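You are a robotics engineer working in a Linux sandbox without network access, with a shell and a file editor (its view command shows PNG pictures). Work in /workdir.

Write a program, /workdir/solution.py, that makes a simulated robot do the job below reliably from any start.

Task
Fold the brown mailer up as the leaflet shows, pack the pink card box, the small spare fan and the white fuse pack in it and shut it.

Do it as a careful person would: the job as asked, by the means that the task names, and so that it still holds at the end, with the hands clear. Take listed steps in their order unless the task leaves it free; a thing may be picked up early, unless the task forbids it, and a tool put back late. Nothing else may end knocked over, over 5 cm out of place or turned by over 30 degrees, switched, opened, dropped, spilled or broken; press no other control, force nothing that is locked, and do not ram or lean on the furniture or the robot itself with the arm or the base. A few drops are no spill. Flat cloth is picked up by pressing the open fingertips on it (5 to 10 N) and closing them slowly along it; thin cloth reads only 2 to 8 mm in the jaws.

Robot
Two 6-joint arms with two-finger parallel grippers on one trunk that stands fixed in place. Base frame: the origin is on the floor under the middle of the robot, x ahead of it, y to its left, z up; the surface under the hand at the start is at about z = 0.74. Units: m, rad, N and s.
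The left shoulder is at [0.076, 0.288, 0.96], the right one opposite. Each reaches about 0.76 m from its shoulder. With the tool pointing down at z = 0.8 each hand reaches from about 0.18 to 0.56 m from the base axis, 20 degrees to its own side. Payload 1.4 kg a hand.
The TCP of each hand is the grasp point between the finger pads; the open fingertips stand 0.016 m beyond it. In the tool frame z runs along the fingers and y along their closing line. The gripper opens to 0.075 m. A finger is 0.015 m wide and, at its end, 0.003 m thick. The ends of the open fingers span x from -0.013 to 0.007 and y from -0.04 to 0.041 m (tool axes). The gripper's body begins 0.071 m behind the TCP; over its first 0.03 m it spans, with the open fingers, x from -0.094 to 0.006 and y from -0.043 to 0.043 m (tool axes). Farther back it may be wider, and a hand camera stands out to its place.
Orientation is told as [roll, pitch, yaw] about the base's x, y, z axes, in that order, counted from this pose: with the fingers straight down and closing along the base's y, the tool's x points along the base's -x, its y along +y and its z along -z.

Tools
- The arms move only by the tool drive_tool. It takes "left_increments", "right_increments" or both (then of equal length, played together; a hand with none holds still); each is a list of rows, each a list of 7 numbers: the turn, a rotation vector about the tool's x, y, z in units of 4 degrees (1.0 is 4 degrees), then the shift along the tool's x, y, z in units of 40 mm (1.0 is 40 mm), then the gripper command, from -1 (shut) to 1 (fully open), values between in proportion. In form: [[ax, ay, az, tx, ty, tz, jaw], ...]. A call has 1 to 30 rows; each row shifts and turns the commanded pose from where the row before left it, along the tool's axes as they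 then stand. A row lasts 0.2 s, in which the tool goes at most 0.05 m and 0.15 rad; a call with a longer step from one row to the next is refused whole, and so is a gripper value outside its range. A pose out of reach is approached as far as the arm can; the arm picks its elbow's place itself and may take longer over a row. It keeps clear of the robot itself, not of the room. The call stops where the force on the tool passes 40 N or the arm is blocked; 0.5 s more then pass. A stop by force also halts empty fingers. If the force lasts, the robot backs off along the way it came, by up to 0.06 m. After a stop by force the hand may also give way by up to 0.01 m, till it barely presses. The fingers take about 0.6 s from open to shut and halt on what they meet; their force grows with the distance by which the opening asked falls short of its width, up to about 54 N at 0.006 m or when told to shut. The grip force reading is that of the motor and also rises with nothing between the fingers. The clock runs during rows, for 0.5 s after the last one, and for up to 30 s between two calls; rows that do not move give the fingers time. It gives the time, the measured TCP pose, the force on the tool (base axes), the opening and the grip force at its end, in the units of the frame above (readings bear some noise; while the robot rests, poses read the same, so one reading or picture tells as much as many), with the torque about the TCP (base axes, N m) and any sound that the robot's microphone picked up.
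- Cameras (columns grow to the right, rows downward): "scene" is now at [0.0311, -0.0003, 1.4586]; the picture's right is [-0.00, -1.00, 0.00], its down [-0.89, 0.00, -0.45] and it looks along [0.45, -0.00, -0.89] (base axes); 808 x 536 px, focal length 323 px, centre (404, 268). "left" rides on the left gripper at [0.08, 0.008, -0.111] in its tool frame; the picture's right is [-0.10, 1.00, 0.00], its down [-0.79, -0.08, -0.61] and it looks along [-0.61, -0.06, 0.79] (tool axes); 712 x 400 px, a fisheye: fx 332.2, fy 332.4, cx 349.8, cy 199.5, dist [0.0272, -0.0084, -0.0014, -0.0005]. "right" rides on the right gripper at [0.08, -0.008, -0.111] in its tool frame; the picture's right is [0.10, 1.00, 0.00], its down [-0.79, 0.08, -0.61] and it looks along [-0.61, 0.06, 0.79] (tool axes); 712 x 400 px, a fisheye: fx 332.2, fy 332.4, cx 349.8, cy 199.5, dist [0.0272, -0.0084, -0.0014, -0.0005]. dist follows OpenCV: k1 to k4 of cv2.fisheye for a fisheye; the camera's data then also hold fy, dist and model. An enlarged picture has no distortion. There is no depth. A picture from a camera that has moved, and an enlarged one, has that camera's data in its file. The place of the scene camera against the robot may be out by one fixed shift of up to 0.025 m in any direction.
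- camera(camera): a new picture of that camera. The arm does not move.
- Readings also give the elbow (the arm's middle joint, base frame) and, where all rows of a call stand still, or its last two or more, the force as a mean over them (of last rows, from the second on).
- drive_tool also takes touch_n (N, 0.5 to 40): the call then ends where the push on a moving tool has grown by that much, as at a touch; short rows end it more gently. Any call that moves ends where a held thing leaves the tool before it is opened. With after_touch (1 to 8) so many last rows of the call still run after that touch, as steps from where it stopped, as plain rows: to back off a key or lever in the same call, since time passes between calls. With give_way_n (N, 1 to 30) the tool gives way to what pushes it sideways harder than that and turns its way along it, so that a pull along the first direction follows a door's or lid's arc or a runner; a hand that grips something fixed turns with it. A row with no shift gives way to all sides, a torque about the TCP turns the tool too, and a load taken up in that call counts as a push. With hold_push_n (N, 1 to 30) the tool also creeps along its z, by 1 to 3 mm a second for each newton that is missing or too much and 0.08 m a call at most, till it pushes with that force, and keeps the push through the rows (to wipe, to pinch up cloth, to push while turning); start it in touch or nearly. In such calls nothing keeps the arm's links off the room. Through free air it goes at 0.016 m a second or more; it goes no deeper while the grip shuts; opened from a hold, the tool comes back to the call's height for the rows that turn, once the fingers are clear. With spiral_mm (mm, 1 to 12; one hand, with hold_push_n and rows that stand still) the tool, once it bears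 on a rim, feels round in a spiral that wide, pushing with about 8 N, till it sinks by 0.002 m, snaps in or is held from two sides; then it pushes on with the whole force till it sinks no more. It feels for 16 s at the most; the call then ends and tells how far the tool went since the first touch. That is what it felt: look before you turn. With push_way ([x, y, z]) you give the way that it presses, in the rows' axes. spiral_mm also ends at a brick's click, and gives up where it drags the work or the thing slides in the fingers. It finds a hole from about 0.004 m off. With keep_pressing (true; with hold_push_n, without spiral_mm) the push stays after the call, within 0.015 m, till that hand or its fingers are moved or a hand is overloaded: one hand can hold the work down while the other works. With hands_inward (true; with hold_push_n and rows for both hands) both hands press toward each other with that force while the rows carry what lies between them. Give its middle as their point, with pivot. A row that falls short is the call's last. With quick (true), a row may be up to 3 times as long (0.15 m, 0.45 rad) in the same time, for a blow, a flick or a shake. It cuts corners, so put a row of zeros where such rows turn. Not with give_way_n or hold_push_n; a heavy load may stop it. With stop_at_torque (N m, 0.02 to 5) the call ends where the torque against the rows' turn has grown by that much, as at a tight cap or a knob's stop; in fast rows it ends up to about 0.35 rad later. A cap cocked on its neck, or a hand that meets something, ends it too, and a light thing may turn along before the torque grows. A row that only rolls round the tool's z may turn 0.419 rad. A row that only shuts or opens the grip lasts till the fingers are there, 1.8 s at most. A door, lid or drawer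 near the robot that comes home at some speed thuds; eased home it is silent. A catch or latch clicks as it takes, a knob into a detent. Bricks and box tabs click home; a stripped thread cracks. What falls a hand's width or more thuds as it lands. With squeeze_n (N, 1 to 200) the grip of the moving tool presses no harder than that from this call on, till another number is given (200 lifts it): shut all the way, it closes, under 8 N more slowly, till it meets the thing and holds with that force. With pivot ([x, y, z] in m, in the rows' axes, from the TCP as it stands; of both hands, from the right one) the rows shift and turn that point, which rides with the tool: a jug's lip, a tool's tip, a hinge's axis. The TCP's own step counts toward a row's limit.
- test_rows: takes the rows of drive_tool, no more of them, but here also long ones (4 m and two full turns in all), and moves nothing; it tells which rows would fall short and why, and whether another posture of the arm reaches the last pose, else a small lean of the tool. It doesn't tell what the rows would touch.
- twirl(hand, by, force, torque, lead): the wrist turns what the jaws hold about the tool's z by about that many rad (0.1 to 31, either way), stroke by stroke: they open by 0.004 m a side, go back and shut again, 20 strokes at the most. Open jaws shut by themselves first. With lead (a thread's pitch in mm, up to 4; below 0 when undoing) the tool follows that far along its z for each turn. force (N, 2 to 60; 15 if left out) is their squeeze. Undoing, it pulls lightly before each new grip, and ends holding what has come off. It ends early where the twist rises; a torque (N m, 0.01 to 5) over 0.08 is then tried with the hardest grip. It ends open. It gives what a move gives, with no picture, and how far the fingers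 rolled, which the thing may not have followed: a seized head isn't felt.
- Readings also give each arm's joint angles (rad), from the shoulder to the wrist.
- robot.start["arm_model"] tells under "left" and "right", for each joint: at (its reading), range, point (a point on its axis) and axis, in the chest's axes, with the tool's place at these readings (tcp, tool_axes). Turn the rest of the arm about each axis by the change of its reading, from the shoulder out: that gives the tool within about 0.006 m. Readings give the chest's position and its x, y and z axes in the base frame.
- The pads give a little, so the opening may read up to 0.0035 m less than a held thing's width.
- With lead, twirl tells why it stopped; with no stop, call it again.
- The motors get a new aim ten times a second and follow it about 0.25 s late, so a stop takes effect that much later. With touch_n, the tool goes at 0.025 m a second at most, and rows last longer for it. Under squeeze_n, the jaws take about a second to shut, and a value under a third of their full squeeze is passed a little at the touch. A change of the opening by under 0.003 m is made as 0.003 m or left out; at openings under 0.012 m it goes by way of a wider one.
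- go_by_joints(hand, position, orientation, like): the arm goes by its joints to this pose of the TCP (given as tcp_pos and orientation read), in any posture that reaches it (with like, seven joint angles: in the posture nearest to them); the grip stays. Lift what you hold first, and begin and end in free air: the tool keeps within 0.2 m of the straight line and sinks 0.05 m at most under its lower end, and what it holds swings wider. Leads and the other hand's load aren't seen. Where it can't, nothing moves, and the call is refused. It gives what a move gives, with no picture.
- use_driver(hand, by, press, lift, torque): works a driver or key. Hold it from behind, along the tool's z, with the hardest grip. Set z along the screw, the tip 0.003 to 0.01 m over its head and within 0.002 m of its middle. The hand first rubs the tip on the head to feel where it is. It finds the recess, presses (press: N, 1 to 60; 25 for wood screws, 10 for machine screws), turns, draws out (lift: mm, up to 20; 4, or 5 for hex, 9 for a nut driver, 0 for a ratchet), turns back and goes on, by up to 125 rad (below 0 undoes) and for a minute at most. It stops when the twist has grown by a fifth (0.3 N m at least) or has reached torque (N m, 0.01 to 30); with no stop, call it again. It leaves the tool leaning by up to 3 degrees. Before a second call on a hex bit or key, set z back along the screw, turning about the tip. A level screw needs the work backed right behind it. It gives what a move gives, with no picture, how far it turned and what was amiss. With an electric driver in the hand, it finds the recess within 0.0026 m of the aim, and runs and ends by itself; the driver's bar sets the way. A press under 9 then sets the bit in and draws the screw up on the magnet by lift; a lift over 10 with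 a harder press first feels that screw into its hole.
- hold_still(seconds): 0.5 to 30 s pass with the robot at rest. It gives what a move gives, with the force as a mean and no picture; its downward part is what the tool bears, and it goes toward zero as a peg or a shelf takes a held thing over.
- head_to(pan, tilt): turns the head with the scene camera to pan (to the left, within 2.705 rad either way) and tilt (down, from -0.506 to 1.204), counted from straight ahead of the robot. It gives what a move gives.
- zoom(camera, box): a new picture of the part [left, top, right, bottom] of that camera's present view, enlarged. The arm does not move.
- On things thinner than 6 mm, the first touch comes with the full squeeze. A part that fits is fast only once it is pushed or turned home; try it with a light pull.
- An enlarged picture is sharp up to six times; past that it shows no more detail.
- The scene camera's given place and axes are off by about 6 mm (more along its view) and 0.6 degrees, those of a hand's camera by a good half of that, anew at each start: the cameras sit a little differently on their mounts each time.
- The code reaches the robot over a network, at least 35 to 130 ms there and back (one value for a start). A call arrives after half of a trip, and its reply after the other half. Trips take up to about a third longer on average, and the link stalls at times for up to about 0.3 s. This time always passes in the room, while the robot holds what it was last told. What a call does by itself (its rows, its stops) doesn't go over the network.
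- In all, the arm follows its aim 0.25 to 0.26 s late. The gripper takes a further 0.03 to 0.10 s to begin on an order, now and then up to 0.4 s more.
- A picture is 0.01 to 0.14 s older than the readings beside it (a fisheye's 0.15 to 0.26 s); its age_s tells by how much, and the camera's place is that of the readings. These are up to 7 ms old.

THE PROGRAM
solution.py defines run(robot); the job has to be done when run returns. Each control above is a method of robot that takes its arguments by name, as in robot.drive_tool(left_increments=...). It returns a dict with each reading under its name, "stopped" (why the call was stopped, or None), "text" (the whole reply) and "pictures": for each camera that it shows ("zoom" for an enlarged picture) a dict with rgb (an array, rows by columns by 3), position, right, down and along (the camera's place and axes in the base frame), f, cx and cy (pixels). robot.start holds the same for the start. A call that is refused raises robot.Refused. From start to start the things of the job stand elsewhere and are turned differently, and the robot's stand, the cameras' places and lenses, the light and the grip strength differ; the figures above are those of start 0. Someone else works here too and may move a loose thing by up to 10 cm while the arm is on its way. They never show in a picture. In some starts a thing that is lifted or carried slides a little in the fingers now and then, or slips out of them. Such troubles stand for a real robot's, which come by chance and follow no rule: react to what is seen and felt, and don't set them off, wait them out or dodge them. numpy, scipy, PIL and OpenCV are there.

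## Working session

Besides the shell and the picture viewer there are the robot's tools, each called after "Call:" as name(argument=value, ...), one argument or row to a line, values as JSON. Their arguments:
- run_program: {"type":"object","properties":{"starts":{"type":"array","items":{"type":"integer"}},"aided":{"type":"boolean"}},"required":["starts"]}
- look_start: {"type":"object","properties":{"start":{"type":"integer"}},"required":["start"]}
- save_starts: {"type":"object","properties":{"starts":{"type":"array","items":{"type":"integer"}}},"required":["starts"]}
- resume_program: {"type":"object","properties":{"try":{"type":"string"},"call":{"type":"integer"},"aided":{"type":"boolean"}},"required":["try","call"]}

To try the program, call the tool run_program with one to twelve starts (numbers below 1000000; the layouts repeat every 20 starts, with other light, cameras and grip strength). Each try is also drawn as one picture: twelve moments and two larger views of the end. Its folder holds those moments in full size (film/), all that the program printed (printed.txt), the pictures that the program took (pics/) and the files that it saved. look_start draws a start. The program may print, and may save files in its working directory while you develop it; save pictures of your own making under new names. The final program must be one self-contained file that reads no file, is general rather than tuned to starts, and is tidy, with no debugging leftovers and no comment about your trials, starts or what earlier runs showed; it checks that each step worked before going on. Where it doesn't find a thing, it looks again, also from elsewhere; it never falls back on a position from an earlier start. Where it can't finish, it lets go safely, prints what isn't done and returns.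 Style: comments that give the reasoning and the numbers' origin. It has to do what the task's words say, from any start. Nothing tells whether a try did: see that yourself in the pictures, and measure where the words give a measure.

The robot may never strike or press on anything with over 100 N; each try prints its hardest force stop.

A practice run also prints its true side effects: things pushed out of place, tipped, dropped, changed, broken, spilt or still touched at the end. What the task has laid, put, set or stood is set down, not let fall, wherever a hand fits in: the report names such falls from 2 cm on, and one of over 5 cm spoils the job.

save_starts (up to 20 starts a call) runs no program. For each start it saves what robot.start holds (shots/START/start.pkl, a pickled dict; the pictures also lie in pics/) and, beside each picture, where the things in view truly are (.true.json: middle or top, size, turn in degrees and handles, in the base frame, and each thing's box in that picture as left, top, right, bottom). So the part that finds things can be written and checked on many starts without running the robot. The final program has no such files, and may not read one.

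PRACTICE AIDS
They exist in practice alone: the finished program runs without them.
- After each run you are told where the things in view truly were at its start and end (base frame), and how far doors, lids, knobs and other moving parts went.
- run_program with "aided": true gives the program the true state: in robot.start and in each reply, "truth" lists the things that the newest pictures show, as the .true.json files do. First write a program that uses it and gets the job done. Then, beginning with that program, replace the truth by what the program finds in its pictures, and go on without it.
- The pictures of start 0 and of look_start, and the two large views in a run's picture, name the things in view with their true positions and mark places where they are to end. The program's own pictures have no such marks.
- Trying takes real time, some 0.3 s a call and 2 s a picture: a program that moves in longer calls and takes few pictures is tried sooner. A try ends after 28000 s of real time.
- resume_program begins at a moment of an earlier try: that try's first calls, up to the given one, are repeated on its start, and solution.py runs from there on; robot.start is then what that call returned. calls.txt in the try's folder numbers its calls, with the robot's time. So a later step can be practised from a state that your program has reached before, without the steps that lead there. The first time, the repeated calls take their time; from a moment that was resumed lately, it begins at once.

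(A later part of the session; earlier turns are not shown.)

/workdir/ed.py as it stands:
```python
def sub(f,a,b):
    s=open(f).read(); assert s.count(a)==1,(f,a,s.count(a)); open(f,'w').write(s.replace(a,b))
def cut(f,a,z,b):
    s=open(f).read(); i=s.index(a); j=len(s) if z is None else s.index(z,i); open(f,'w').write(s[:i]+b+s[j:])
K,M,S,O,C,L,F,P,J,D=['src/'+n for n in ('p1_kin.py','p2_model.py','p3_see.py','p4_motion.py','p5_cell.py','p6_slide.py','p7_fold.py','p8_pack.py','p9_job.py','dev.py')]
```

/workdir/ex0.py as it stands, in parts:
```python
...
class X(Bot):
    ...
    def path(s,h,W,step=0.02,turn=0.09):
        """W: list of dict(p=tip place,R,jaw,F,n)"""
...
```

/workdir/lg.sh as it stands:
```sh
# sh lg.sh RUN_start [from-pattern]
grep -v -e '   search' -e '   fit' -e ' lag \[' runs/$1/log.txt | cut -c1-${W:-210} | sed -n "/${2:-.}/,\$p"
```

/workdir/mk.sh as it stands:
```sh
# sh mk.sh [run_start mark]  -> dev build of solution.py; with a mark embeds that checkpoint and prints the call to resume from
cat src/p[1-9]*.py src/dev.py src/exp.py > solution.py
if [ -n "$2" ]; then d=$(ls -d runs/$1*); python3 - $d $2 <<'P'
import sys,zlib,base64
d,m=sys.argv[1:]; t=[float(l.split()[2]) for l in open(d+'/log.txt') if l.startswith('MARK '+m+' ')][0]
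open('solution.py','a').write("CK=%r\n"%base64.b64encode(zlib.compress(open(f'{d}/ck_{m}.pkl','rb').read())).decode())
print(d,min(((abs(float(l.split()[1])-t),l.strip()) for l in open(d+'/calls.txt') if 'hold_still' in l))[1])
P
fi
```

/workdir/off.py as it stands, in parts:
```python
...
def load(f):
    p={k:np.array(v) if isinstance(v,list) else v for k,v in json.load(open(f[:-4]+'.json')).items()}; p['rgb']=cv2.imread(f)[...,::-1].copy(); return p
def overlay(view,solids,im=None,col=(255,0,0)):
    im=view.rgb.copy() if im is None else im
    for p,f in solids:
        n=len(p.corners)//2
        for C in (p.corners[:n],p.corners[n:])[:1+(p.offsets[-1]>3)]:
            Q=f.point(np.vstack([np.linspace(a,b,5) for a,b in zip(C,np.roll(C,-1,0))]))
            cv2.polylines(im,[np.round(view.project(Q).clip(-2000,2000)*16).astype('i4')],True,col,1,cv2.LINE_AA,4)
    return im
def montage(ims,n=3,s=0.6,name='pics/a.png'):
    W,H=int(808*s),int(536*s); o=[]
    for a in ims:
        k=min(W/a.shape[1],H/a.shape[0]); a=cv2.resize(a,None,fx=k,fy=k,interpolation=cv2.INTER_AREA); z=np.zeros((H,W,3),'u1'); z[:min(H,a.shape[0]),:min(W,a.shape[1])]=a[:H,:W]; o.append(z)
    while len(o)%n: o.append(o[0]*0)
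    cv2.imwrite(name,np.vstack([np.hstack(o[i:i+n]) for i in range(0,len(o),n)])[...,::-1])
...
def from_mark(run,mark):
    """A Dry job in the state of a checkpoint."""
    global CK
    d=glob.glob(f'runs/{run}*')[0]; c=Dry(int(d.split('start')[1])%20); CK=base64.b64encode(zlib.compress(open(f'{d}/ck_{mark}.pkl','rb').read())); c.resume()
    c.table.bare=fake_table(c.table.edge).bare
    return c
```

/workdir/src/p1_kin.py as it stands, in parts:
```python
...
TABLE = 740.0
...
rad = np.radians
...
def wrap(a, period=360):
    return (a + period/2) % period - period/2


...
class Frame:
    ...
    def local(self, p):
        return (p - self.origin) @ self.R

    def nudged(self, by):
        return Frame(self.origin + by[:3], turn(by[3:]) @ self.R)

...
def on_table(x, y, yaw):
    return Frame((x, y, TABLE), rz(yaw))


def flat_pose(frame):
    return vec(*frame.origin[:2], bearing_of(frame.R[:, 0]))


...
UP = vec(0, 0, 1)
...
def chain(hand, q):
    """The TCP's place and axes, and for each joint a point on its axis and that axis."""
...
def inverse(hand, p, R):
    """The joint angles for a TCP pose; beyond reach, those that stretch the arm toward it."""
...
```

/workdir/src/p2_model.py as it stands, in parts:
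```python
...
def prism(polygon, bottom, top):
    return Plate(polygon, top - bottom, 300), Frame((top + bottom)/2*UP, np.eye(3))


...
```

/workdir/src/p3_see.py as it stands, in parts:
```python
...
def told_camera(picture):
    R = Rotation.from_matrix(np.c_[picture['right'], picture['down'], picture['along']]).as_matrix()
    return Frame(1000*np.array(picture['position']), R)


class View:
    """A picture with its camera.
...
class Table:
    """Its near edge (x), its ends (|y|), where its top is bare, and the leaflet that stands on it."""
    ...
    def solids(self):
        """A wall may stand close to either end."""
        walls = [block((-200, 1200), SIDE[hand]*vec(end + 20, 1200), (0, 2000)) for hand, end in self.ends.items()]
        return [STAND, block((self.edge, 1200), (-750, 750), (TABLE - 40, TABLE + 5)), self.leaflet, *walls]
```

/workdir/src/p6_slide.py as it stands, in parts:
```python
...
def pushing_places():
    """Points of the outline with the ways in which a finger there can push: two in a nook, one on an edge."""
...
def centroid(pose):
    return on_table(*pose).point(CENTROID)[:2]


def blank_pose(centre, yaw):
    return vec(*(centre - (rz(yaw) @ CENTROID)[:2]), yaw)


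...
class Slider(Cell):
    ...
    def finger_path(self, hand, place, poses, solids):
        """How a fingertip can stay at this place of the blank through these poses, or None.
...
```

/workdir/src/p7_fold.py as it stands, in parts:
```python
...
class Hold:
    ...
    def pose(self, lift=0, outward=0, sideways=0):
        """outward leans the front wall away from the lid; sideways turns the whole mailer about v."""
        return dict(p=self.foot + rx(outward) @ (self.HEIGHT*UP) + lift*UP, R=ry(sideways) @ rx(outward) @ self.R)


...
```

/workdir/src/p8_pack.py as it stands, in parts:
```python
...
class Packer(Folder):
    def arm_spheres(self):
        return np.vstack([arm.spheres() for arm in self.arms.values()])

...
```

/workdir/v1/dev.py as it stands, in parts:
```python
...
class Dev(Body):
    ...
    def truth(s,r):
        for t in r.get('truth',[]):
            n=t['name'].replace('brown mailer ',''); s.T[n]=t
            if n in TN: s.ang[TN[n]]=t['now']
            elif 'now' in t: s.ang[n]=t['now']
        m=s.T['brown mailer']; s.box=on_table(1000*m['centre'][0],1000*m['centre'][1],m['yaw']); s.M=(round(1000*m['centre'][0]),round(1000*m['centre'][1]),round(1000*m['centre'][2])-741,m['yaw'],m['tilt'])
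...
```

```bash
cd /workdir; wc -l o3.txt; for d in runs/078_start* runs/084_start*; do echo -n "$d "; grep -h 'in box' $d/log.txt | sed 's/   item //; s/None in box//; s/tilt.*//' | tr '\n' ' '; echo; done; sh lg.sh 084_start17 '== 7' | sed -n '1,/== 10/p'
```

```text
60 o3.txt
runs/078_start0 pink  [11.   6.4 11. ]  black  [-45.7   3.2  11. ]  white  [55.   0.8 11. ]  
runs/078_start1 
runs/078_start10 pink  [10.7 -3.5 11. ]  black  [-48.2  -5.8  11. ]  white  [50.6 -6.4 11. ]  
runs/078_start11 
runs/078_start2 pink  [ 7.6  5.2 11. ]  black  [-51.4   4.   11. ]  white  [49.5  4.  11. ]  
runs/078_start3 pink  [11.9  3.5 11. ]  black  [-50.1  -0.1  11. ]  white  [58.7  0.4 11. ]  
runs/078_start4 pink  [12.2  7.1 11. ]  black  [-44.7   0.6  11. ]  white  [51.4  0.8 11. ]  
runs/078_start5 black  [214.8  94.8   8. ]  pink  [ 9.4  9.7 11. ]  black  [-45.6  12.7  11. ]  white  [55.1 12.2 11. ]  
runs/078_start6 pink  [385.1 -31.1   8. ]  pink  [ 3.3 -2.  11. ]  black  [-52.4  -1.1  11. ]  white  [47.3 -2.5 11. ]  
runs/078_start7 pink  [13.4  3.9 11. ]  black  [-45.6   0.9  11. ]  white  [59.9  0.9 11. ]  
runs/078_start8 
runs/078_start9 pink  [ 9.2 19.  11. ]  black  [-304.9  -72.8    8. ]  black  [-48.8  14.9  11. ]  white  [50.3 15.3 11. ]  
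runs/084_start0 pink  [11.   4.9 11. ]  black  [-42.8   1.8  11. ]  white  [54.6  0.4 11. ]  
runs/084_start1 
runs/084_start11 pink  [ 6.2 11.3 11. ]  black  [-48.8   8.   11. ]  white  [463.6 -79.3   8. ]  white  [46.9  6.5 11. ]  
runs/084_start12 pink  [ 8.  -0.7 11. ]  black  [-45.8  -1.1  11. ]  white  [57.1  0.4 11. ]  
runs/084_start13 pink  [ 5.5  0.3 11. ]  black  [-49.4  -1.9  11. ]  white  [50.3 -2.8 11. ]  
runs/084_start14 pink  [ 4.5  3.8 11. ]  black  [-50.4   1.6  11. ]  white  [56.5  1.5 11. ]  
runs/084_start15 pink  [ 5.9  2.7 11. ]  black  [-48.1   5.1  11. ]  white  [56.4  5.8 11. ]  
runs/084_start16 pink  [ 0.5  5.8 11. ]  black  [-54.5   9.4  11. ]  white  [39.9  6.2 11. ]  
runs/084_start17 pink  [10.1 -1.4 11. ]  black  [-51.1  -7.1  11. ]  white  [48.5 -5.9 11. ]  
runs/084_start3 pink  [11.   4.5 11. ]  black  [-48.1  -1.3  11. ]  white  [54.8 -0.5 11. ]  
runs/084_start7 pink  [13.1  2.9 11. ]  black  [-41.9   2.   11. ]  white  [59.  -1.4 11. ]  
runs/084_start8 pink  [ 9.1  3.1 11. ]  black  [-43.9   5.8  11. ]  white  [55.1  6.2 11. ]  
== 7 pack the pink card box
   seen #89 wrong0 n163 x=448(+4.1~0.1) y=-61(-0.2~0.1) yaw=-81(-0.2~0.1)
1057 carried r[85,-5,27] g8.6 F[-1,1,0] x=457 y=-22 yaw=-90
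   held [459.6 -22.  -90. ]
   seen #90 wrong0 n140 x=461(+3.6~0.1) y=-22(-0.4~0.1) yaw=-90(-0.3~0.1) back=89(+0.3~0.4) lid=-21(+0.5~1.0)
   covered 0 0 share 0.0
   item pink [ 391.1 -374.6    3.7] err [2.1 1.4] -1.3 z 0.0 tilt 0
   item pink [ 393.  -375.1    4.7] err [4.  0.9] -0.3 z 0.0 tilt 0
1085 grip pink r[352,-70,32] g44.4 F[0,-2,2] innerR=98
1089 grip pink r[167,-37,31] g44.4 F[-1,2,-1] 
   seen #95 wrong0 n190 x=461(+3.6~0.1) y=-22(+0.2~0.1) yaw=-91(-0.6~0.1)
1094 grip pink r[8,-4,73] g44.4 F[-4,4,0] 
1098 grip pink r[9,-6,5] g44.4 F[0,0,-3] 
   seen #96 wrong0 n191 x=461(+3.5~0.1) y=-22(+0.1~0.1) yaw=-91(-0.6~0.1)
   item pink None in box [10.1 -1.4 11. ] tilt 0
   covered 0 2551 share 0.81
MARK s8 1113.1
== 8 pack the small spare fan
   seen #98 wrong0 n196 x=461(+3.5~0.1) y=-22(+0.1~0.1) yaw=-91(-0.6~0.1)
   covered 2551 2550 share -0.0
   item black [405.4 352.6  -0.5] err [5.4 0.6] -0.5 z 0.0 tilt 0
   item black [405.6 355.6  -0.6] err [5.6 3.6] -0.6 z 0.0 tilt 0
1129 grip black l[-379,-60,32] g49.6 F[1,1,1] 
1137 grip black l[-168,-32,33] g49.6 F[0,1,0] 
   seen #103 wrong0 n179 x=461(+3.6~0.1) y=-22(+0.3~0.1) yaw=-91(-0.6~0.1)
1141 grip black l[-46,-3,75] g49.6 F[3,6,1] 
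1145 grip black l[-46,3,6] g49.6 F[3,4,0] 
   seen #104 wrong0 n197 x=460(+3.5~0.1) y=-21(-0.2~0.1) yaw=-91(-0.7~0.1)
   item black None in box [-51.1  -7.1  11. ] tilt 0
   covered 2551 4215 share 0.67
MARK s9 1161.0
== 9 pack the white fuse pack
   seen #106 wrong0 n196 x=460(+3.5~0.1) y=-21(-0.2~0.1) yaw=-91(-0.7~0.1)
   covered 4215 4214 share -0.0
   item white [ 438.6 -458.6   90.9] err [1.6 0.4] 0.9 z 0.0 tilt 0
   item white [ 441.4 -460.1   90.4] err [ 4.4 -1.1] 0.4 z 0.0 tilt 0
1177 grip white r[438,-17,27] g54.8 F[-1,0,2] 
1180 grip white r[167,-36,29] g54.8 F[1,-2,2] 
   seen #111 wrong0 n181 x=461(+3.5~0.1) y=-21(-0.4~0.1) yaw=-91(-0.7~0.1)
1184 grip white r[52,-5,72] g54.8 F[-4,7,0] 
1188 grip white r[53,-3,4] g54.8 F[-1,1,-2] innerL=98
   seen #112 wrong0 n158 x=459(+4.3~0.1) y=-22(+0.3~0.1) yaw=-92(-0.6~0.1)
   item white None in box [48.5 -5.9 11. ] tilt 0
   covered 4215 5617 share 0.8
MARK s10 1203.2
== 10 fold the right wing
```

View /workdir/runs/084_start17/film.png

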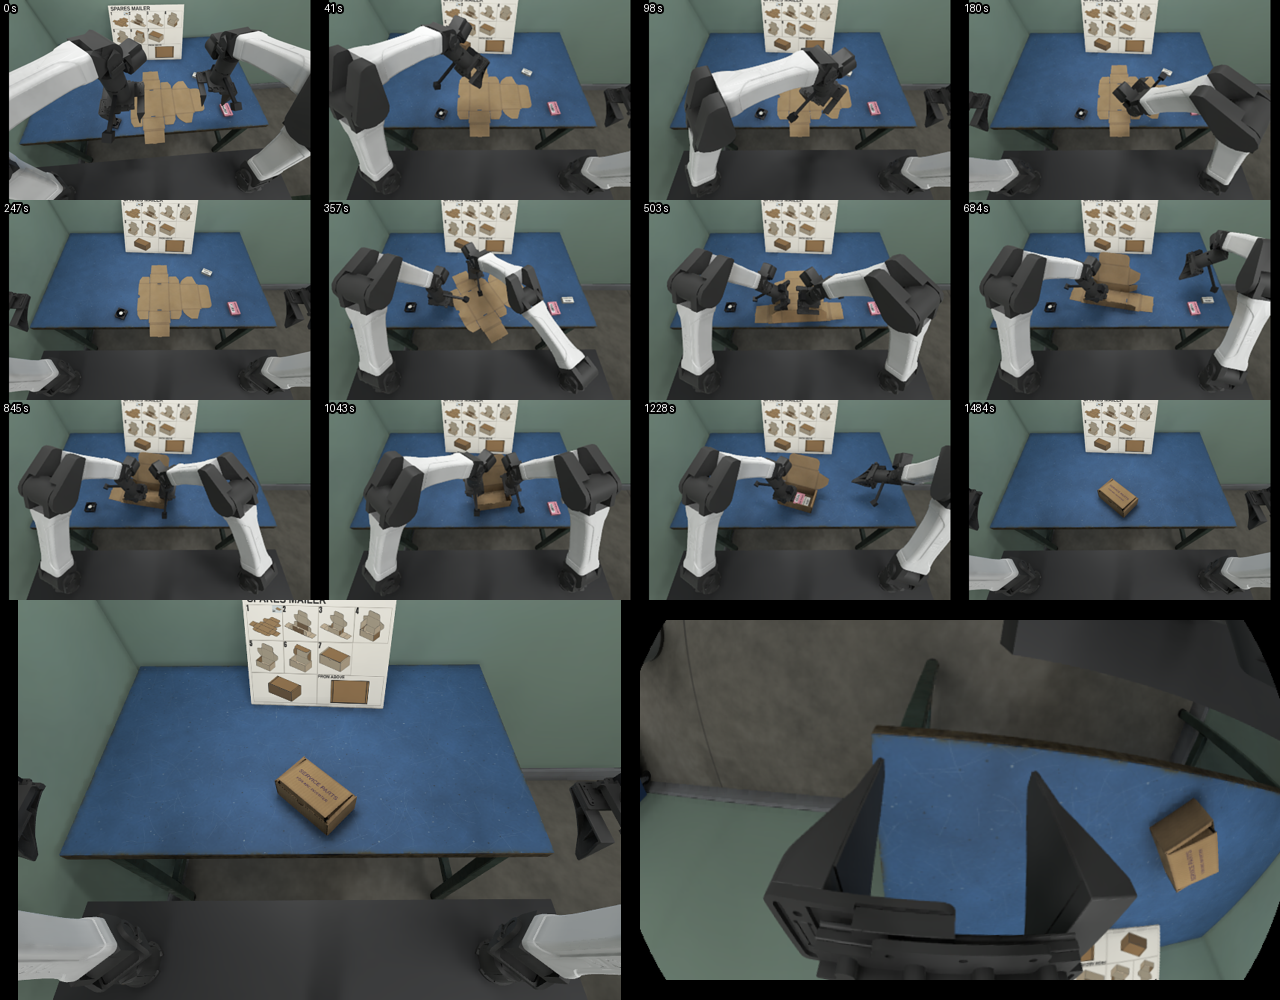

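```bash
cd /workdir; cat > t7.py <<'E'
from off import *
for d in sorted(glob.glob('runs/078_start*')+glob.glob('runs/084_start*')) if len(sys.argv)<2 else sorted(glob.glob(f'runs/{sys.argv[1]}_start*')):
    marks={l.split()[1]:float(l.split()[2]) for l in open(d+'/log.txt') if l.startswith('MARK')}
    if 's10' not in marks: continue
    f=open(d+'/truth.pkl','rb'); E=[]
    while 1:
        try: E.append(pickle.load(f))
        except EOFError: break
    o=d[5:]
    for m in ('s10','s13'):
        if m not in marks: continue
        e=[e for e in E if e[1]<=marks[m]][-1]; T=e[4]; b=on_table(T['x'],T['y'],T['yaw']); o+=' |'
        for n in ('small spare fan','pink card box','white fuse pack'):
            t=e[5][n]; p=b.local(1000*np.array(t['centre'])); o+=f" {p[0]:.0f},{p[1]:.0f},{wrap(t['yaw']-T['yaw'],90):.0f}"
    print(o)
print(e[5]['inside'])
E
python3 t7.py; grep -c ' ok ' o3.txt; grep -v stroke o3.txt | awk '{print $1,$2,$(NF-2),$(NF-1)}' | tr '\n' ';'
```

```text
078_start0 | -48,4,1 9,7,-1 53,1,-2 | -47,5,1 9,7,0 53,1,-1
078_start10 | -48,0,1 11,3,1 51,-0,0 | -49,-1,1 10,2,1 50,-2,-1
078_start2 | -48,-1,0 11,-1,1 52,-3,1 | -49,-1,-1 10,-2,1 51,-4,0
078_start3 | -50,-2,0 12,2,1 59,0,1
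078_start4 | -46,-3,1 10,3,0 49,-2,0 | -46,-2,1 10,4,0 49,-2,0
078_start5 | -46,-2,0 9,-5,0 55,-2,0 | -45,-1,1 9,-5,0 55,-2,0
078_start6 | -48,2,1 8,2,0 52,1,-1 | -48,3,0 8,3,0 52,0,-1
078_start7 | -48,1,0 11,3,0 57,-0,-1
078_start9 | -47,1,0 11,4,0 52,0,-1 | -47,1,0 11,4,1 53,1,-1
084_start0 | -44,2,2 9,6,0 53,1,-1 | -45,2,2 10,6,0 53,1,-1
084_start11 | -45,3,0 10,5,0 50,0,-1 | -45,3,1 10,6,1 50,2,0
084_start12 | -45,1,1 9,1,1 58,1,-1 | -45,1,1 8,1,1 58,1,-1
084_start13 | -46,-1,0 9,1,-1 54,-2,0 | -45,1,0 10,3,-1 54,-1,0
084_start14 | -48,0,0 7,3,0 59,-0,0 | -48,1,-1 7,2,0 59,-1,0
084_start15 | -44,2,1 10,-1,0 60,1,-2 | -44,1,1 10,-1,0 59,-0,-2
084_start16 | -47,1,0 9,-3,0 48,-3,0 | -47,2,1 8,-3,0 48,-4,0
084_start17 | -52,-3,0 9,2,-1 48,-2,0 | -52,-1,0 9,3,-1 48,-2,-1
084_start3 | -47,-2,0 12,3,0 56,-1,-1 | -47,-1,0 12,4,1 56,0,0
084_start7 | -45,0,-1 10,1,0 56,-3,0 | -44,1,-1 11,2,0 56,-2,0
084_start8 | -43,1,0 10,-1,1 56,1,-1 | -42,2,0 11,-1,1 57,2,0
{'name': 'brown mailer inside', 'top': [0.462, 0.007, 0.743], 'size': [0.132, 0.076], 'yaw': -136.0}
60
20 400 2 6;21 300 4 14;22 400 2 4;23 250 1 2;24 300 3 12;25 350 1 2;26 400 2 3;27 250 2 3;28 350 5 53;29 400 4 28;30 250 2 5;31 350 4 29;32 400 2 3;33 400 6 80;34 250 1 3;35 250 2 7;36 300 3 14;37 250 2 5;38 250 4 23;39 400 1 3;40 350 4 34;41 350 1 4;42 250 3 25;43 350 3 64;44 350 1 23;45 400 5 101;46 350 1 3;47 250 2 10;48 250 2 4;49 250 2 5;50 400 4 35;51 300 1 2;52 400 3 17;53 400 1 3;54 300 2 4;55 400 1 2;56 300 3 12;57 250 3 6;58 350 1 2;59 400 2 16;60 250 2 8;61 300 3 7;62 300 4 21;63 300 1 2;64 350 2 4;65 250 2 8;66 400 1 3;67 400 3 15;68 300 3 6;69 250 3 7;70 350 1 2;71 400 7 62;72 400 1 6;73 400 1 5;74 250 3 13;75 350 4 24;76 350 4 20;77 250 1 2;78 350 3 12;79 250 3 21;
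```

```bash
cd /workdir; sh lg.sh 084_start12 '== 2' | grep -v seen | head -24; sh lg.sh 084_start15 '== 2' | grep -v seen | sed -n '1,/== 3/p' | grep -v sweep; sh lg.sh 084_start11 '== 2' | grep -v -e seen -e TIGHT | sed -n '1,/== 3/p' | grep -v sweep; grep -n ' 30[0-9]\.' runs/084_start12/calls.txt | cut -c1-250
```

```text
== 2 fold the front wall
   window 248.5 288.5
279 slid 
   stroke [ 495.8 -158.3   31. ] -> [ 445.4 -101.3  -14. ] [-101  119] [133.2 -53.3] [False, False]
   NOTE right hand out of reach, approached as far as the arm can: row 22 (row 22: the arm would meet the other arm; short by 0.004 m and 0.0 rad)
307 TROUBLE an arm came too near the robot itself l[-125,121,33] g0.0 F[0,-1,-1] r[141,-68,35] g0.0 F[8,-2,-1] 
['attempt:2032', 'fold_front:1461', 'slide_blank:1269', 'travel:872', 'move:812']
   NOTE left hand out of reach, approached as far as the arm can: row 1 (row 1: the arm would meet the other arm; short by 0.026 m and 0.017 rad)
310 TROUBLE an arm came too near the robot itself l[-125,121,33] g0.0 F[0,-2,-1] r[141,-68,36] g0.0 F[6,-1,0] 
['attempt:2032', 'let_go:2028', 'release:1378', 'move:812']
   RESYNC right [ 3.4 -5.3  3.2]
   window 248.5 288.5
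   RESYNC left [  3.6   1.  -22.7]
337 slid 
   stroke [ 495.8 -158.3   31. ] -> [419.9 -72.9 -29. ] [-101  119] [133.2 -53.3] [False, False]
   NOTE right hand out of reach, approached as far as the arm can: row 22 (row 22: the arm would meet the other arm; short by 0.005 m and 0.0 rad)
361 TROUBLE an arm came too near the robot itself l[-118,121,31] g0.0 F[0,-4,-2] r[142,-72,34] g0.0 F[8,-2,0] 
['attempt:2032', 'fold_front:1461', 'slide_blank:1269', 'travel:872', 'move:812']
   NOTE left hand out of reach, approached as far as the arm can: row 1 (row 1: the arm would meet the other arm; short by 0.028 m and 0.017 rad)
363 TROUBLE an arm came too near the robot itself l[-118,121,31] g0.0 F[0,-3,-1] r[142,-72,35] g0.0 F[6,-1,-1] 
['attempt:2032', 'let_go:2028', 'release:1378', 'move:812']
   RESYNC right [ 3.4 -7.1  4.5]
   window 248.5 288.5
   RESYNC left [  7.5  -2.4 -23.4]
== 2 fold the front wall
   window 296.5 336.5
334 slid 
   stroke [499.3 -26.4 105.1] -> [478.6 -16.4 150.1] [133.2 -53.3] [-101  119] [False, False]
      end lags [10.9  5.9  3.1] [-33.2  -5.6   1.5] off by 14 10 7
388 TROUBLE a place is beyond the reach of the right arm l[135,-60,-3] g0.0 F[-4,-2,-4] r[-147,90,-1] g0.0 F[3,1,-4] x=469 y=-16 yaw=151
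['attempt:2032', 'fold_front:1461', 'slide_blank:1272', 'stroke:1255', 'move:800']
   window 296.5 336.5
414 slid x=480 y=-21 yaw=145
   stroke [475.7 -23.9 145.1] -> [424.6 -12.5 190.1] [ -60 -115] [-133.2   53.3] [False, False]
      end lags [17.6  1.   3. ] [ 1.7 -4.3  1.1] off by 4 9 6
490 slid x=428 y=-7 yaw=-170
   stroke [ 423.6   -9.8 -170.5] -> [ 384.7  -34.2 -125.5] [-133.2  -53.3] [ 73.  209.3] [False, False]
      end lags [5.5 2.4 3.8] [-4.9  2.7  1.4] off by 6 9 6
561 slid x=383 y=-30 yaw=-124
   stroke [ 378.7  -32.9 -124.3] -> [386.4 -41.2 -94.3] [-220.3  -28. ] [101 119] [False, False]
      end lags [ 0.5 -0.8  2.3] [ 1.  -1.2  0.6] off by 30 5 5
633 slid x=411 y=-37 yaw=-104
   stroke [ 406.3  -39.8 -104.4] -> [428.5   0.  -87. ] [-133.2  -53.3] [133.2  53.3] [False, False]
      end lags [1.5 0.3 2.8] [-5.1  0.4 -1.2] off by 25 3 5
679 slid x=413 y=-34
   stroke [ 408.4  -37.3 -102.9] -> [420.7  -1.2 -87. ] [-195.   -47.4] [ 73.  209.3] [False, False]
      end lags [1.6 0.8 2.5] [-1.4  0.3 -0.1] off by 31 4 5
733 slid x=417 y=-27 yaw=-101
   stroke [ 412.1  -30.5 -101.1] -> [428.5   0.  -87. ] [-133.2  -53.3] [131.7 175. ] [False, False]
      end lags [0.1 0.5 2.8] [-0.7 -0.8  0. ] off by 30 4 5
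781 slid y=-25 yaw=-99
   stroke [414.1 -27.9 -99.1] -> [425.    4.1 -87. ] [-133.2  -53.3] [220.3  28. ] [False, False]
      end lags [14.  -3.5  2.7] [-20.1  -6.5   1.8] off by 5 7 4
841 slid x=432 y=9 yaw=-88
872 front 75 r[51,-70,49] g74.8 F[-2,7,0] front=70
879 front top r[51,-15,36] g74.7 F[-2,6,-6] 
915 front feR=-1 front=82 feL=-1
927 pinched wall l[-56,-53,29] g2.2 F[1,0,-2] front=90
MARK s3 928.2
== 3 crease the back wall
== 2 fold the front wall
   window 220.5 228.5
320 slid 
   stroke [ 390.8  -78.8 -106.1] -> [316. -12. -87.] [-133.2   53.3] [133.2  53.3] [False, False]
      end lags [-0.5 -0.1  1.7] [-8.8  3.7 -1. ] off by 31 4 6
389 slid x=363 y=-64 yaw=-92
   stroke [356.7 -66.5 -92.7] -> [332.1 -14.3 -92.7] [-101  119] [220.3  28. ] [False, False]
      end lags [ 4.6 -3.9  1.7] [ 8.4 -7.3 -0.2] off by 3 7 4
473 slid x=339 y=-10
   stroke [333.6 -11.7 -92.6] -> [336.5  -0.  -87. ] [-133.2  -53.3] [133.2  53.3] [False, False]
      end lags [17.1 -1.8  1.6] [-3.8 -3.8  1.1] off by 7 6 3
532 slid x=348 y=3 yaw=-88
   stroke [342.5   1.1 -88.8] -> [336.5  -0.  -87. ] [-73.  209.3] [133.2 -53.3] [False, False]
      end lags [  6.6 -14.1   2.7] [8.7 4.5 1.8] off by 6 6 3
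587 slid x=338 y=-1
   stroke [333.1  -3.1 -89. ] -> [336.5  -0.  -87. ] [-133.2  -53.3] [101 119] [False, False]
      end lags [ 20.  -12.1   1.4] [ -4.  -11.1   1.7] off by 8 6 3
650 slid x=348 y=-3
   stroke [342.5  -5.5 -87.5] -> [336.5  -0.  -87. ] [-133.2  -53.3] [133.2  53.3] [False, False]
      end lags [ 3.1 -2.9  1.5] [-0.1 -3.2  1.9] off by 6 6 3
702 slid x=345 y=1
732 front 75 r[50,-71,45] g75.0 F[-2,6,-1] front=68
739 front top r[49,-19,32] g75.0 F[-2,8,-8] 
773 front feL=-1 front=83 feR=-1
786 pinched wall l[-59,-52,28] g2.2 F[2,1,-2] front=90
MARK s3 786.6
== 3 crease the back wall
126:126 302.3 s drive_tool
127:127 307.2 s drive_tool
128:128 309.0 s drive_tool
129:129 309.8 s drive_tool
```

```bash
cd /workdir; cat > d1.py <<'E'
from off import *
for s in (0,1,3,7,8,11,12,13,14,15,16,17):
    c=from_mark(f'084_start{s}','s2'); t=c.table; n=len(t.leaflet[0].corners)//2
    print(s,t.edge,t.ends,t.leaflet[0].corners[:n,:2].round().astype(int).tolist(),[i.pose.round().tolist() for i in c.items])
E
python3 d1.py; ls runs/084_start11/pics | grep scene | head -12
```

```text
0 250.5 {'right': np.float64(615.0), 'left': np.float64(579.0)} [[999, 207], [978, 207], [678, 141], [687, 54], [738, -246], [750, -276], [999, -321]] [[408.0, -354.0, 180.0], [408.0, 354.0, 0.0], [516.0, -354.0, 90.0]]
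1 295.5 {'right': np.float64(621.0), 'left': np.float64(576.0)} [[999, 303], [723, 228], [735, 48], [795, -186], [999, -210]] [[516.0, -354.0, 0.0], [484.0, 352.0, 24.0], [408.0, -354.0, 0.0]]
3 247.5 {'right': np.float64(612.0), 'left': np.float64(576.0)} [[999, 330], [738, 261], [732, 255], [753, -162], [999, -195]] [[516.0, -354.0, 180.0], [408.0, 354.0, 0.0], [408.0, -354.0, 90.0]]
7 295.5 {'right': np.float64(564.0), 'left': np.float64(630.0)} [[759, -273], [999, -342], [999, 165], [801, 147], [795, 141], [759, -219]] [[384.0, -354.0, 0.0], [408.0, 354.0, 90.0], [492.0, -354.0, 0.0]]
8 241.5 {'right': np.float64(672.0), 'left': np.float64(528.0)} [[999, 171], [750, 153], [741, 147], [669, -246], [672, -267], [999, -372]] [[509.0, -383.0, 133.0], [408.0, 354.0, 0.0], [408.0, -354.0, 0.0]]
11 238.5 {'right': np.float64(723.0), 'left': np.float64(477.0)} [[999, 117], [690, 87], [522, -252], [711, -339], [999, -423]] [[408.0, -354.0, 180.0], [408.0, 354.0, 0.0], [443.0, -458.0, 41.0]]
12 298.5 {'right': np.float64(723.0), 'left': np.float64(477.0)} [[999, 198], [750, 153], [759, 39], [798, -264], [999, -306]] [[505.0, -427.0, 88.0], [408.0, 354.0, 0.0], [403.0, -498.0, 61.0]]
13 349.5 {'right': np.float64(624.0), 'left': np.float64(573.0)} [[999, 255], [786, 204], [852, -210], [999, -228]] [[408.0, -354.0, 0.0], [429.0, 347.0, 6.0], [516.0, -354.0, 0.0]]
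14 295.5 {'right': np.float64(621.0), 'left': np.float64(576.0)} [[999, 303], [723, 228], [735, 48], [795, -186], [999, -210]] [[516.0, -354.0, 0.0], [484.0, 352.0, 24.0], [408.0, -354.0, 0.0]]
15 346.5 {'right': np.float64(570.0), 'left': np.float64(621.0)} [[810, -201], [999, -243], [999, 240], [861, 222], [849, 216]] [[438.0, -357.0, 67.0], [408.0, 354.0, 0.0], [396.0, -450.0, -90.0]]
16 334.5 {'right': np.float64(681.0), 'left': np.float64(519.0)} [[999, 210], [786, 180], [777, 171], [780, -246], [999, -291]] [[563.0, -503.0, 147.0], [408.0, 354.0, 0.0], [409.0, -388.0, 72.0]]
17 301.5 {'right': np.float64(567.0), 'left': np.float64(627.0)} [[999, 246], [855, 225], [810, 213], [792, -48], [789, -207], [999, -249]] [[391.0, -375.0, 4.0], [408.0, 354.0, 0.0], [444.0, -462.0, 90.0]]
000_scene.json
000_scene.png
002_scene.json
002_scene.png
008_scene.json
008_scene.png
009_scene.json
009_scene.png
130_scene.json
130_scene.png
133_scene.json
133_scene.png
```

```bash
cd /workdir; python3 - <<'E'
from ed import *
sub('off.py',"glob.glob(f'runs/{run}*')[0]","f'runs/{run}'")
sub('mk.sh',"d=$(ls -d runs/$1*)","d=runs/$1")
E
grep -A21 'stroke \[495.8' runs/084_start1/log.txt | cut -c1-120; grep -A17 'stroke \[499.2' runs/084_start1/log.txt | cut -c1-120;  grep -A11 'stroke \[ 406.3' runs/084_start15/log.txt | cut -c1-120; grep -A14 'stroke \[ 390.8' runs/084_start11/log.txt | cut -c1-120; grep -A20 'stroke \[333.1' runs/084_start11/log.txt | cut -c1-120
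```

```text
   stroke [495.8 -55.    9.2] -> [510.  -58.7 -20.8] [-73.  209.3] [-195.   -47.4] [False, True]
   seen #60 wrong86 n289 x=496(+2.8~0.1) y=-55(-1.9~0.1) yaw=9(+0.2~0.0)
      l lag [ 2.7 -2.4  3.2] along 3.0 off [0. 0. 0.]
      r lag [ 2.6 -1.3  1.1] along -1.4 off [0. 0. 0.]
      l lag [-11.9   2.7  -0.1] along -10.2 off [ 1.9 -1.7  0. ]
      r lag [-2.2 -0.7  0.2] along -0.3 off [ 1.8 -0.9  0. ]
   seen #61 wrong50 n294 x=497(+2.7~0.1) y=-54(-2.0~0.1) yaw=5(-0.3~0.0)
      l lag [-3.2 -1.8  0.5] along -3.5 off [-6.4  0.2 -0.7]
      r lag [-1.1  0.3  1.5] along 0.6 off [ 0.2 -1.5 -0.4]
   seen #62 wrong0 n281 x=495(+3.4~0.1) y=-50(-2.0~0.1) yaw=1(-0.3~0.0)
      l lag [ 1.  -2.3  0.5] along 0.3 off [-8.7 -1.1 -0.7]
      r lag [0.5 2.  1.6] along 1.8 off [-0.6 -1.2 -0.4]
   seen #63 wrong0 n271 x=496(+3.6~0.1) y=-46(-1.8~0.1) yaw=-4(-0.4~0.0)
      l lag [-1.6 -0.6  0.4] along -1.6 off [-8.  -2.7 -0.7]
      r lag [1.3 0.4 1.2] along 0.4 off [-0.2  0.1 -0.4]
   seen #64 wrong0 n251 x=497(+3.1~0.1) y=-41(-2.1~0.1) yaw=-9(-0.2~0.0)
      l lag [-0.3  0.5  0.9] along -0.2 off [-9.1 -3.1 -0.9]
      r lag [-0.1  1.1  2.1] along 1.0 off [ 0.7  0.5 -0.4]
   seen #65 wrong0 n265 x=499(+3.2~0.1) y=-34(-2.2~0.1) yaw=-15(-0.5~0.0)
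      end lags [-2.4 -0.6  0.9] [-1.3 -1.7  1.7] off by 30 6 6
   seen #66 wrong98 n355 x=499(+3.2~0.1) y=-34(-2.2~0.1) yaw=-15(-0.5~0.0)
417 slid x=496 y=-32 yaw=-14
   stroke [499.2 -34.2 -14.5] -> [490.8 -58.  -32.5] [ 35.  270.5] [-101  119] [False, False]
   seen #67 wrong0 n194 x=499(+3.4~0.1) y=-34(-1.9~0.1) yaw=-15(-0.5~0.0)
      l lag [ 8. -3.  5.] along 0.8 off [0. 0. 0.]
      r lag [1.1 3.7 2.3] along -0.2 off [0. 0. 0.]
      l lag [4.  6.7 4.4] along -6.2 off [ 5.6 -2.1  0. ]
      r lag [0.5 3.8 1.4] along -0.8 off [0.8 2.6 0. ]
   seen #68 wrong0 n203 x=496(+3.1~0.2) y=-42(-2.0~0.1) yaw=-17(-0.5~0.0)
      l lag [-7.4 -0.5  3.1] along -5.1 off [8.4 2.6 0. ]
      r lag [-0.5 -1.9  1.7] along -0.3 off [1.1 5.3 0. ]
   seen #69 wrong13 n185 x=495(+2.9~0.2) y=-44(-1.9~0.1) yaw=-19(+0.1~0.0)
      l lag [-2.9  0.1  2.2] along -2.0 off [3.3 2.2 0. ]
      r lag [ 3.3 -3.2  1.2] along 3.4 off [0.8 4.  0. ]
   seen #70 wrong75 n184 x=498(+3.6~0.2) y=-43(-1.7~0.1) yaw=-21(-0.5~0.0)
      l lag [0.1 0.8 1.7] along -0.5 off [1.2 2.3 0. ]
      r lag [-1.2  0.8  1.9] along -1.2 off [3.1 1.8 0. ]
   seen #71 wrong61 n189 x=499(+3.7~0.2) y=-42(-1.9~0.1) yaw=-21(-0.3~0.0)
      end lags [2.5 1.3 4.4] [ 4.8 -2.   1.5] off by 31 5 5
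   seen #72 wrong98 n349 x=502(+3.0~0.1) y=-44(-1.7~0.1) yaw=-22(-0.4~0.0)
   stroke [ 406.3  -39.8 -104.4] -> [428.5   0.  -87. ] [-133.2  -53.3] [133.2  53.3] [False, False]
   seen #86 wrong664 n230 x=406(-4.5~0.1) y=-40(-2.8~0.1) yaw=-104(-0.4~0.0)
      l lag [ 5.2 -2.3  3.2] along 4.1 off [0. 0. 0.]
      r lag [-0.4  3.2  1.8] along 2.6 off [0. 0. 0.]
      l lag [-5.7  4.  -0.3] along -5.5 off [ 3.6 -1.6  0. ]
      r lag [ 4.1 -4.2  0.9] along -5.0 off [-0.3  2.2  0. ]
   seen #87 wrong681 n205 x=408(-4.5~0.1) y=-38(-3.3~0.1) yaw=-103(+0.0~0.0)
      l lag [ 2.4 -1.4  3.1] along -2.4 off [-0.4  1.1 -1. ]
      r lag [-16.5  -3.6  -1.3] along -14.6 off [ 2.6 -0.8  0. ]
   seen #88 wrong472 n206 x=409(-4.4~0.1) y=-37(-3.4~0.1) yaw=-103(+0.2~0.0)
      end lags [1.5 0.3 2.8] [-5.1  0.4 -1.2] off by 25 3 5
   seen #89 wrong0 n263 x=408(-4.6~0.1) y=-37(-3.3~0.1) yaw=-103(+0.1~0.0)
   stroke [ 390.8  -78.8 -106.1] -> [316. -12. -87.] [-133.2   53.3] [133.2  53.3] [False, False]
   seen #49 wrong215 n347 x=391(-6.2~0.1) y=-79(-2.9~0.1) yaw=-106(-0.1~0.0)
      l lag [ 2.7 -2.7  3. ] along -0.9 off [0. 0. 0.]
      r lag [ 5.2  1.3 -0.6] along -1.2 off [0. 0. 0.]
      l lag [-0.5 -2.   1.8] along 1.2 off [ 1.9 -1.9  0. ]
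      r lag [ 2.3  5.1 -0.5] along 3.0 off [ 3.6  0.9 -1.3]
   seen #50 wrong209 n322 x=383(-5.3~0.1) y=-75(-3.3~0.1) yaw=-103(-1.0~0.0)
      l lag [-4.7  4.   2.1] along 6.0 off [ 1.6 -3.3  0. ]
      r lag [-2.8  3.5 -0.7] along 4.0 off [ 5.2  4.5 -2.5]
   seen #51 wrong210 n332 x=367(-5.9~0.1) y=-72(-2.8~0.1) yaw=-97(-0.6~0.0)
      l lag [0.3 3.7 2.2] along 2.0 off [-1.7 -0.5  0. ]
      r lag [-7.7 10.1 -0.5] along 11.3 off [ 3.3  7.  -3.9]
   seen #52 wrong218 n288 x=357(-6.1~0.1) y=-66(-2.5~0.1) yaw=-93(-0.7~0.0)
      end lags [-0.5 -0.1  1.7] [-8.8  3.7 -1. ] off by 31 4 6
   seen #53 wrong221 n338 x=357(-6.3~0.1) y=-66(-2.5~0.1) yaw=-93(-0.7~0.0)
   stroke [333.1  -3.1 -89. ] -> [336.5  -0.  -87. ] [-133.2  -53.3] [101 119] [False, False]
   seen #76 wrong98 n254 x=333(-4.9~0.1) y=-3(-2.2~0.1) yaw=-89(-1.0~0.0)
      l lag [ 4.8 -4.8  2. ] along 6.0 off [0. 0. 0.]
      r lag [3.2 1.5 2.5] along 1.0 off [0. 0. 0.]
      l lag [-10.3   4.3   0.7] along -9.1 off [ 3.4 -3.3  0. ]
      r lag [ 2.3 -2.6  2.5] along -2.6 off [2.3 1.1 0. ]
   seen #77 wrong101 n234 x=340(-5.8~0.1) y=-7(-2.3~0.1) yaw=-89(-0.9~0.0)
      l lag [ 0.4 -1.   1.4] along -0.4 off [-3.8 -0.3  0. ]
      r lag [-4.6 -3.2  1.9] along -4.6 off [ 3.9 -0.8  0. ]
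   seen #78 wrong99 n236 x=341(-5.3~0.1) y=-7(-2.4~0.1) yaw=-89(-0.7~0.0)
      l lag [-8.4  5.5  1.5] along 4.7 off [-3.5 -1.   0. ]
      r lag [-1.  11.2  1.4] along 6.2 off [ 0.6 -3.   0. ]
   seen #79 wrong97 n241 x=342(-4.7~0.1) y=-6(-1.9~0.1) yaw=-88(-0.7~0.0)
      l lag [-7.5  5.   1.6] along 4.2 off [-9.4  2.8  0. ]
      r lag [-4.5  7.4  1.5] along 1.9 off [-0.   4.8  0. ]
   seen #80 wrong99 n236 x=342(-5.6~0.1) y=-5(-2.5~0.1) yaw=-88(-0.6~0.0)
      l lag [-7.3  4.8  1.5] along 4.0 off [-14.6   6.3   0. ]
      r lag [-4.9  6.7  2.3] along 1.2 off [-3.2 10.   0. ]
   seen #81 wrong98 n237 x=342(-5.6~0.1) y=-5(-2.5~0.1) yaw=-88(-0.6~0.0)
      end lags [ 20.  -12.1   1.4] [ -4.  -11.1   1.7] off by 8 6 3
   seen #82 wrong102 n312 x=343(-5.5~0.1) y=-6(-2.5~0.1) yaw=-88(-0.5~0.0)
```

```bash
cd /workdir; cat > d2.py <<'E'
from off import *
import os
fs=sorted(glob.glob('runs/084_start11/pics/*scene.png')); print([os.path.basename(f)[:3] for f in fs])
c=from_mark('084_start11','s1'); ims=[]
for f in fs[2:6]:
    p=load(f); v=View(p,told_camera(p).nudged(c.scene_error)); t=Table(v); im=overlay(v,[prism(t.leaflet[0].corners[:,:2],TABLE-1,TABLE)]); im[v.colours['white']]=(255,0,255); ims.append(im)
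montage(ims,2,0.9)
E
python3 d2.py
```

```text
['000', '002', '008', '009', '130', '133', '135', '137', '139', '153', '526', '547', '569', '579']
```

View /workdir/pics/a.png

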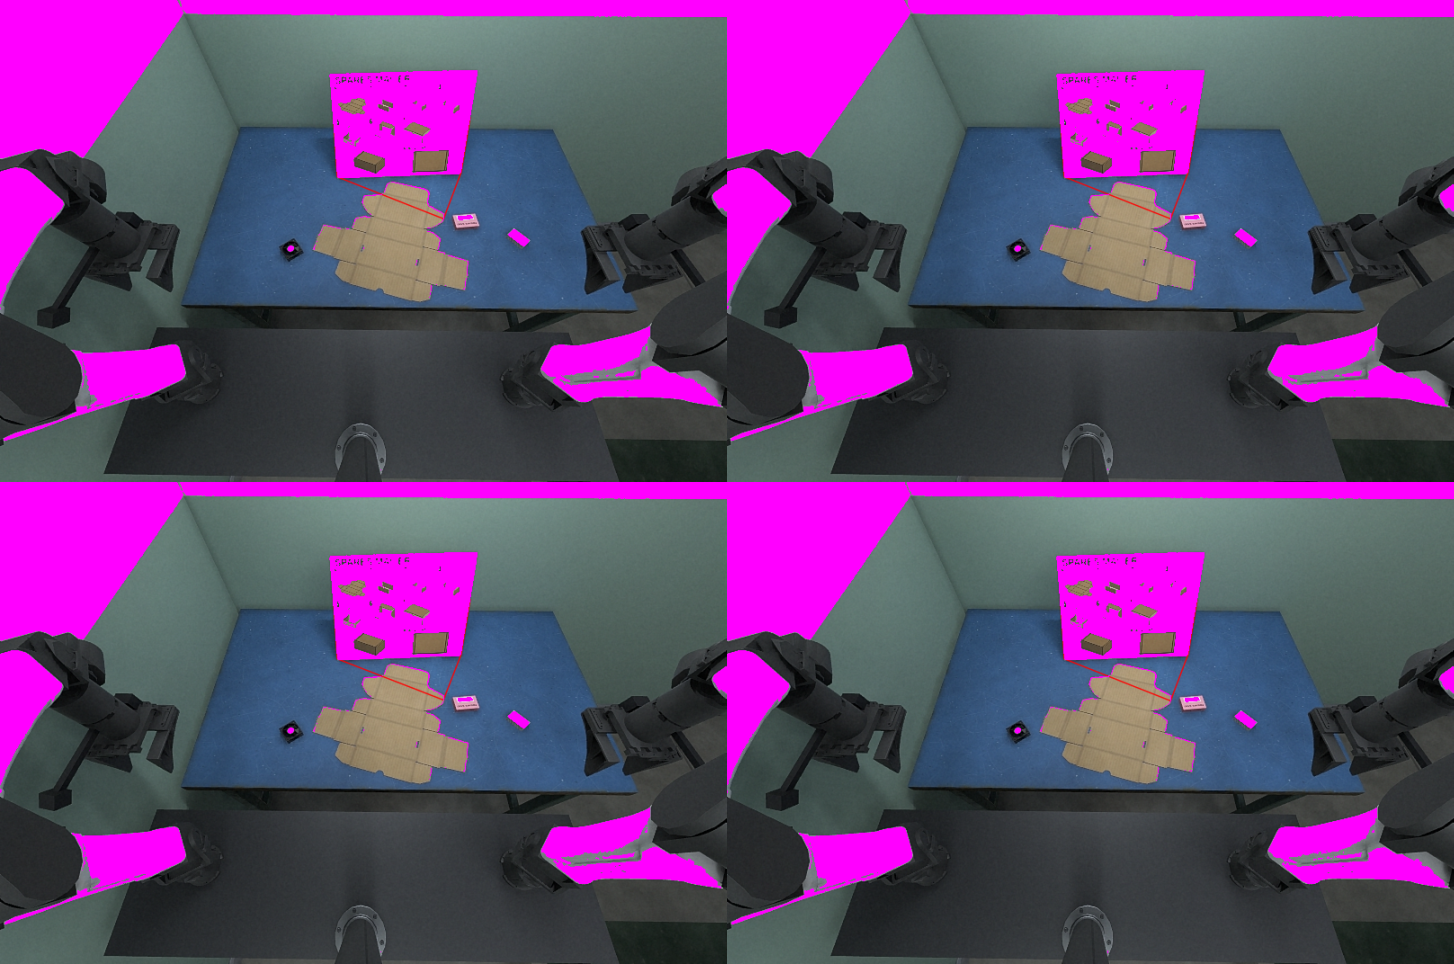

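```bash
cd /workdir; ls runs/084_start12/film/; cat > d1.py <<'E'
from off import *
import off
c=from_mark('084_start12','s2'); c.troubles=[]
c.mailer=dict(x=495.8,y=-158.3,yaw=31.)
places=pushing_places(); solids=[]
for goal in ((445.4,-101.3,-14.),(419.9,-72.9,-29.)):
    now=flat_pose(c.box); sh=centroid(goal)-centroid(now); sp=goal[2]-now[2]; L=np.linalg.norm(sh)+200*rad(abs(sp))
    poses=[blank_pose(centroid(now)+sh*k,now[2]+sp*k) for k in np.linspace(0,1,int(L/45)+3)]
    S={}
    for h,pt in (('left',(-101,119)),('right',(133.2,-53.3))):
        pl=[p for p in places if np.allclose(p[0],pt)][0]; tips,R,sp_=c.finger_path(h,pl,poses,c.table.solids()[2:]); p=tips[0]+30*UP-16*R[:,2]; q=inverse(h,p,R); S[h]=(arm_spheres(h,q,0),chain(h,q)[2]); print(h,p,R[:,0],R[:,2],'\n',chain(h,q)[2])
    a,b=S['left'][0],S['right'][0]; D=np.linalg.norm(a[:,None,:3]-b[:,:3],axis=2)-a[:,3:]-b[:,3]; i,k=np.unravel_index(D.argmin(),D.shape); print(D.min(),i-len(a),k-len(b),a[i],b[k])
    P=S['right'][1]; U=np.linspace(P[1],P[2],9); print('upper axis',(np.linalg.norm(a[:,None,:3]-U,axis=2)-a[:,3:]).min(0))
E
python3 d1.py
```

```text
00_0s.png
01_42s.png
02_85s.png
03_158s.png
04_246s.png
05_349s.png
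06_593s.png
07_749s.png
08_931s.png
09_1149s.png
10_1372s.png
11_1622s.png
left [ 330.1 -114.8  786.4] [0.9 0.4 0. ] [ 0.1 -0.1 -1. ] 
 [[  60.   300.   960. ]
 [  69.2  282.3  960. ]
 [ 165.8   96.6 1120.9]
 [ 273.2 -109.8 1023.6]
 [ 277.2 -117.7  950.1]
 [ 277.2 -117.7  950.1]]
right [ 644.3 -138.8  787.1] [-0.8  0.2 -0.5] [ 0.5 -0.  -0.9] 
 [[  60.  -300.   960. ]
 [  79.2 -294.4  960. ]
 [ 320.1 -223.7 1041.7]
 [ 560.9 -153.1 1016.5]
 [ 596.  -142.8  952.2]
 [ 596.  -142.8  952.2]]
51.782861222798516 -9 -1 [ 293.1 -148.2  999.    36. ] [ 343.7 -216.8 1096.9   42. ]
upper axis [215.5 185.5 156.4 128.8 103.5  81.8  65.4  54.5  54.9]
left [ 330.  -114.8  786.4] [0.9 0.5 0. ] [ 0.1 -0.1 -1. ] 
 [[  60.   300.   960. ]
 [  69.2  282.2  960. ]
 [ 166.    95.1 1119.1]
 [ 273.3 -112.2 1023.6]
 [ 277.3 -119.9  950.1]
 [ 277.3 -119.9  950.1]]
right [ 644.3 -138.8  787.1] [-0.8  0.2 -0.5] [ 0.5 -0.  -0.9] 
 [[  60.  -300.   960. ]
 [  79.2 -294.4  960. ]
 [ 320.1 -223.7 1041.7]
 [ 560.9 -153.1 1016.5]
 [ 596.  -142.8  952.2]
 [ 596.  -142.8  952.2]]
50.54737574657949 -9 -1 [ 293.2 -150.6  998.9   36. ] [ 343.7 -216.8 1096.9   42. ]
upper axis [214.4 184.3 155.2 127.5 102.   80.2  63.3  52.3  52.9]
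```

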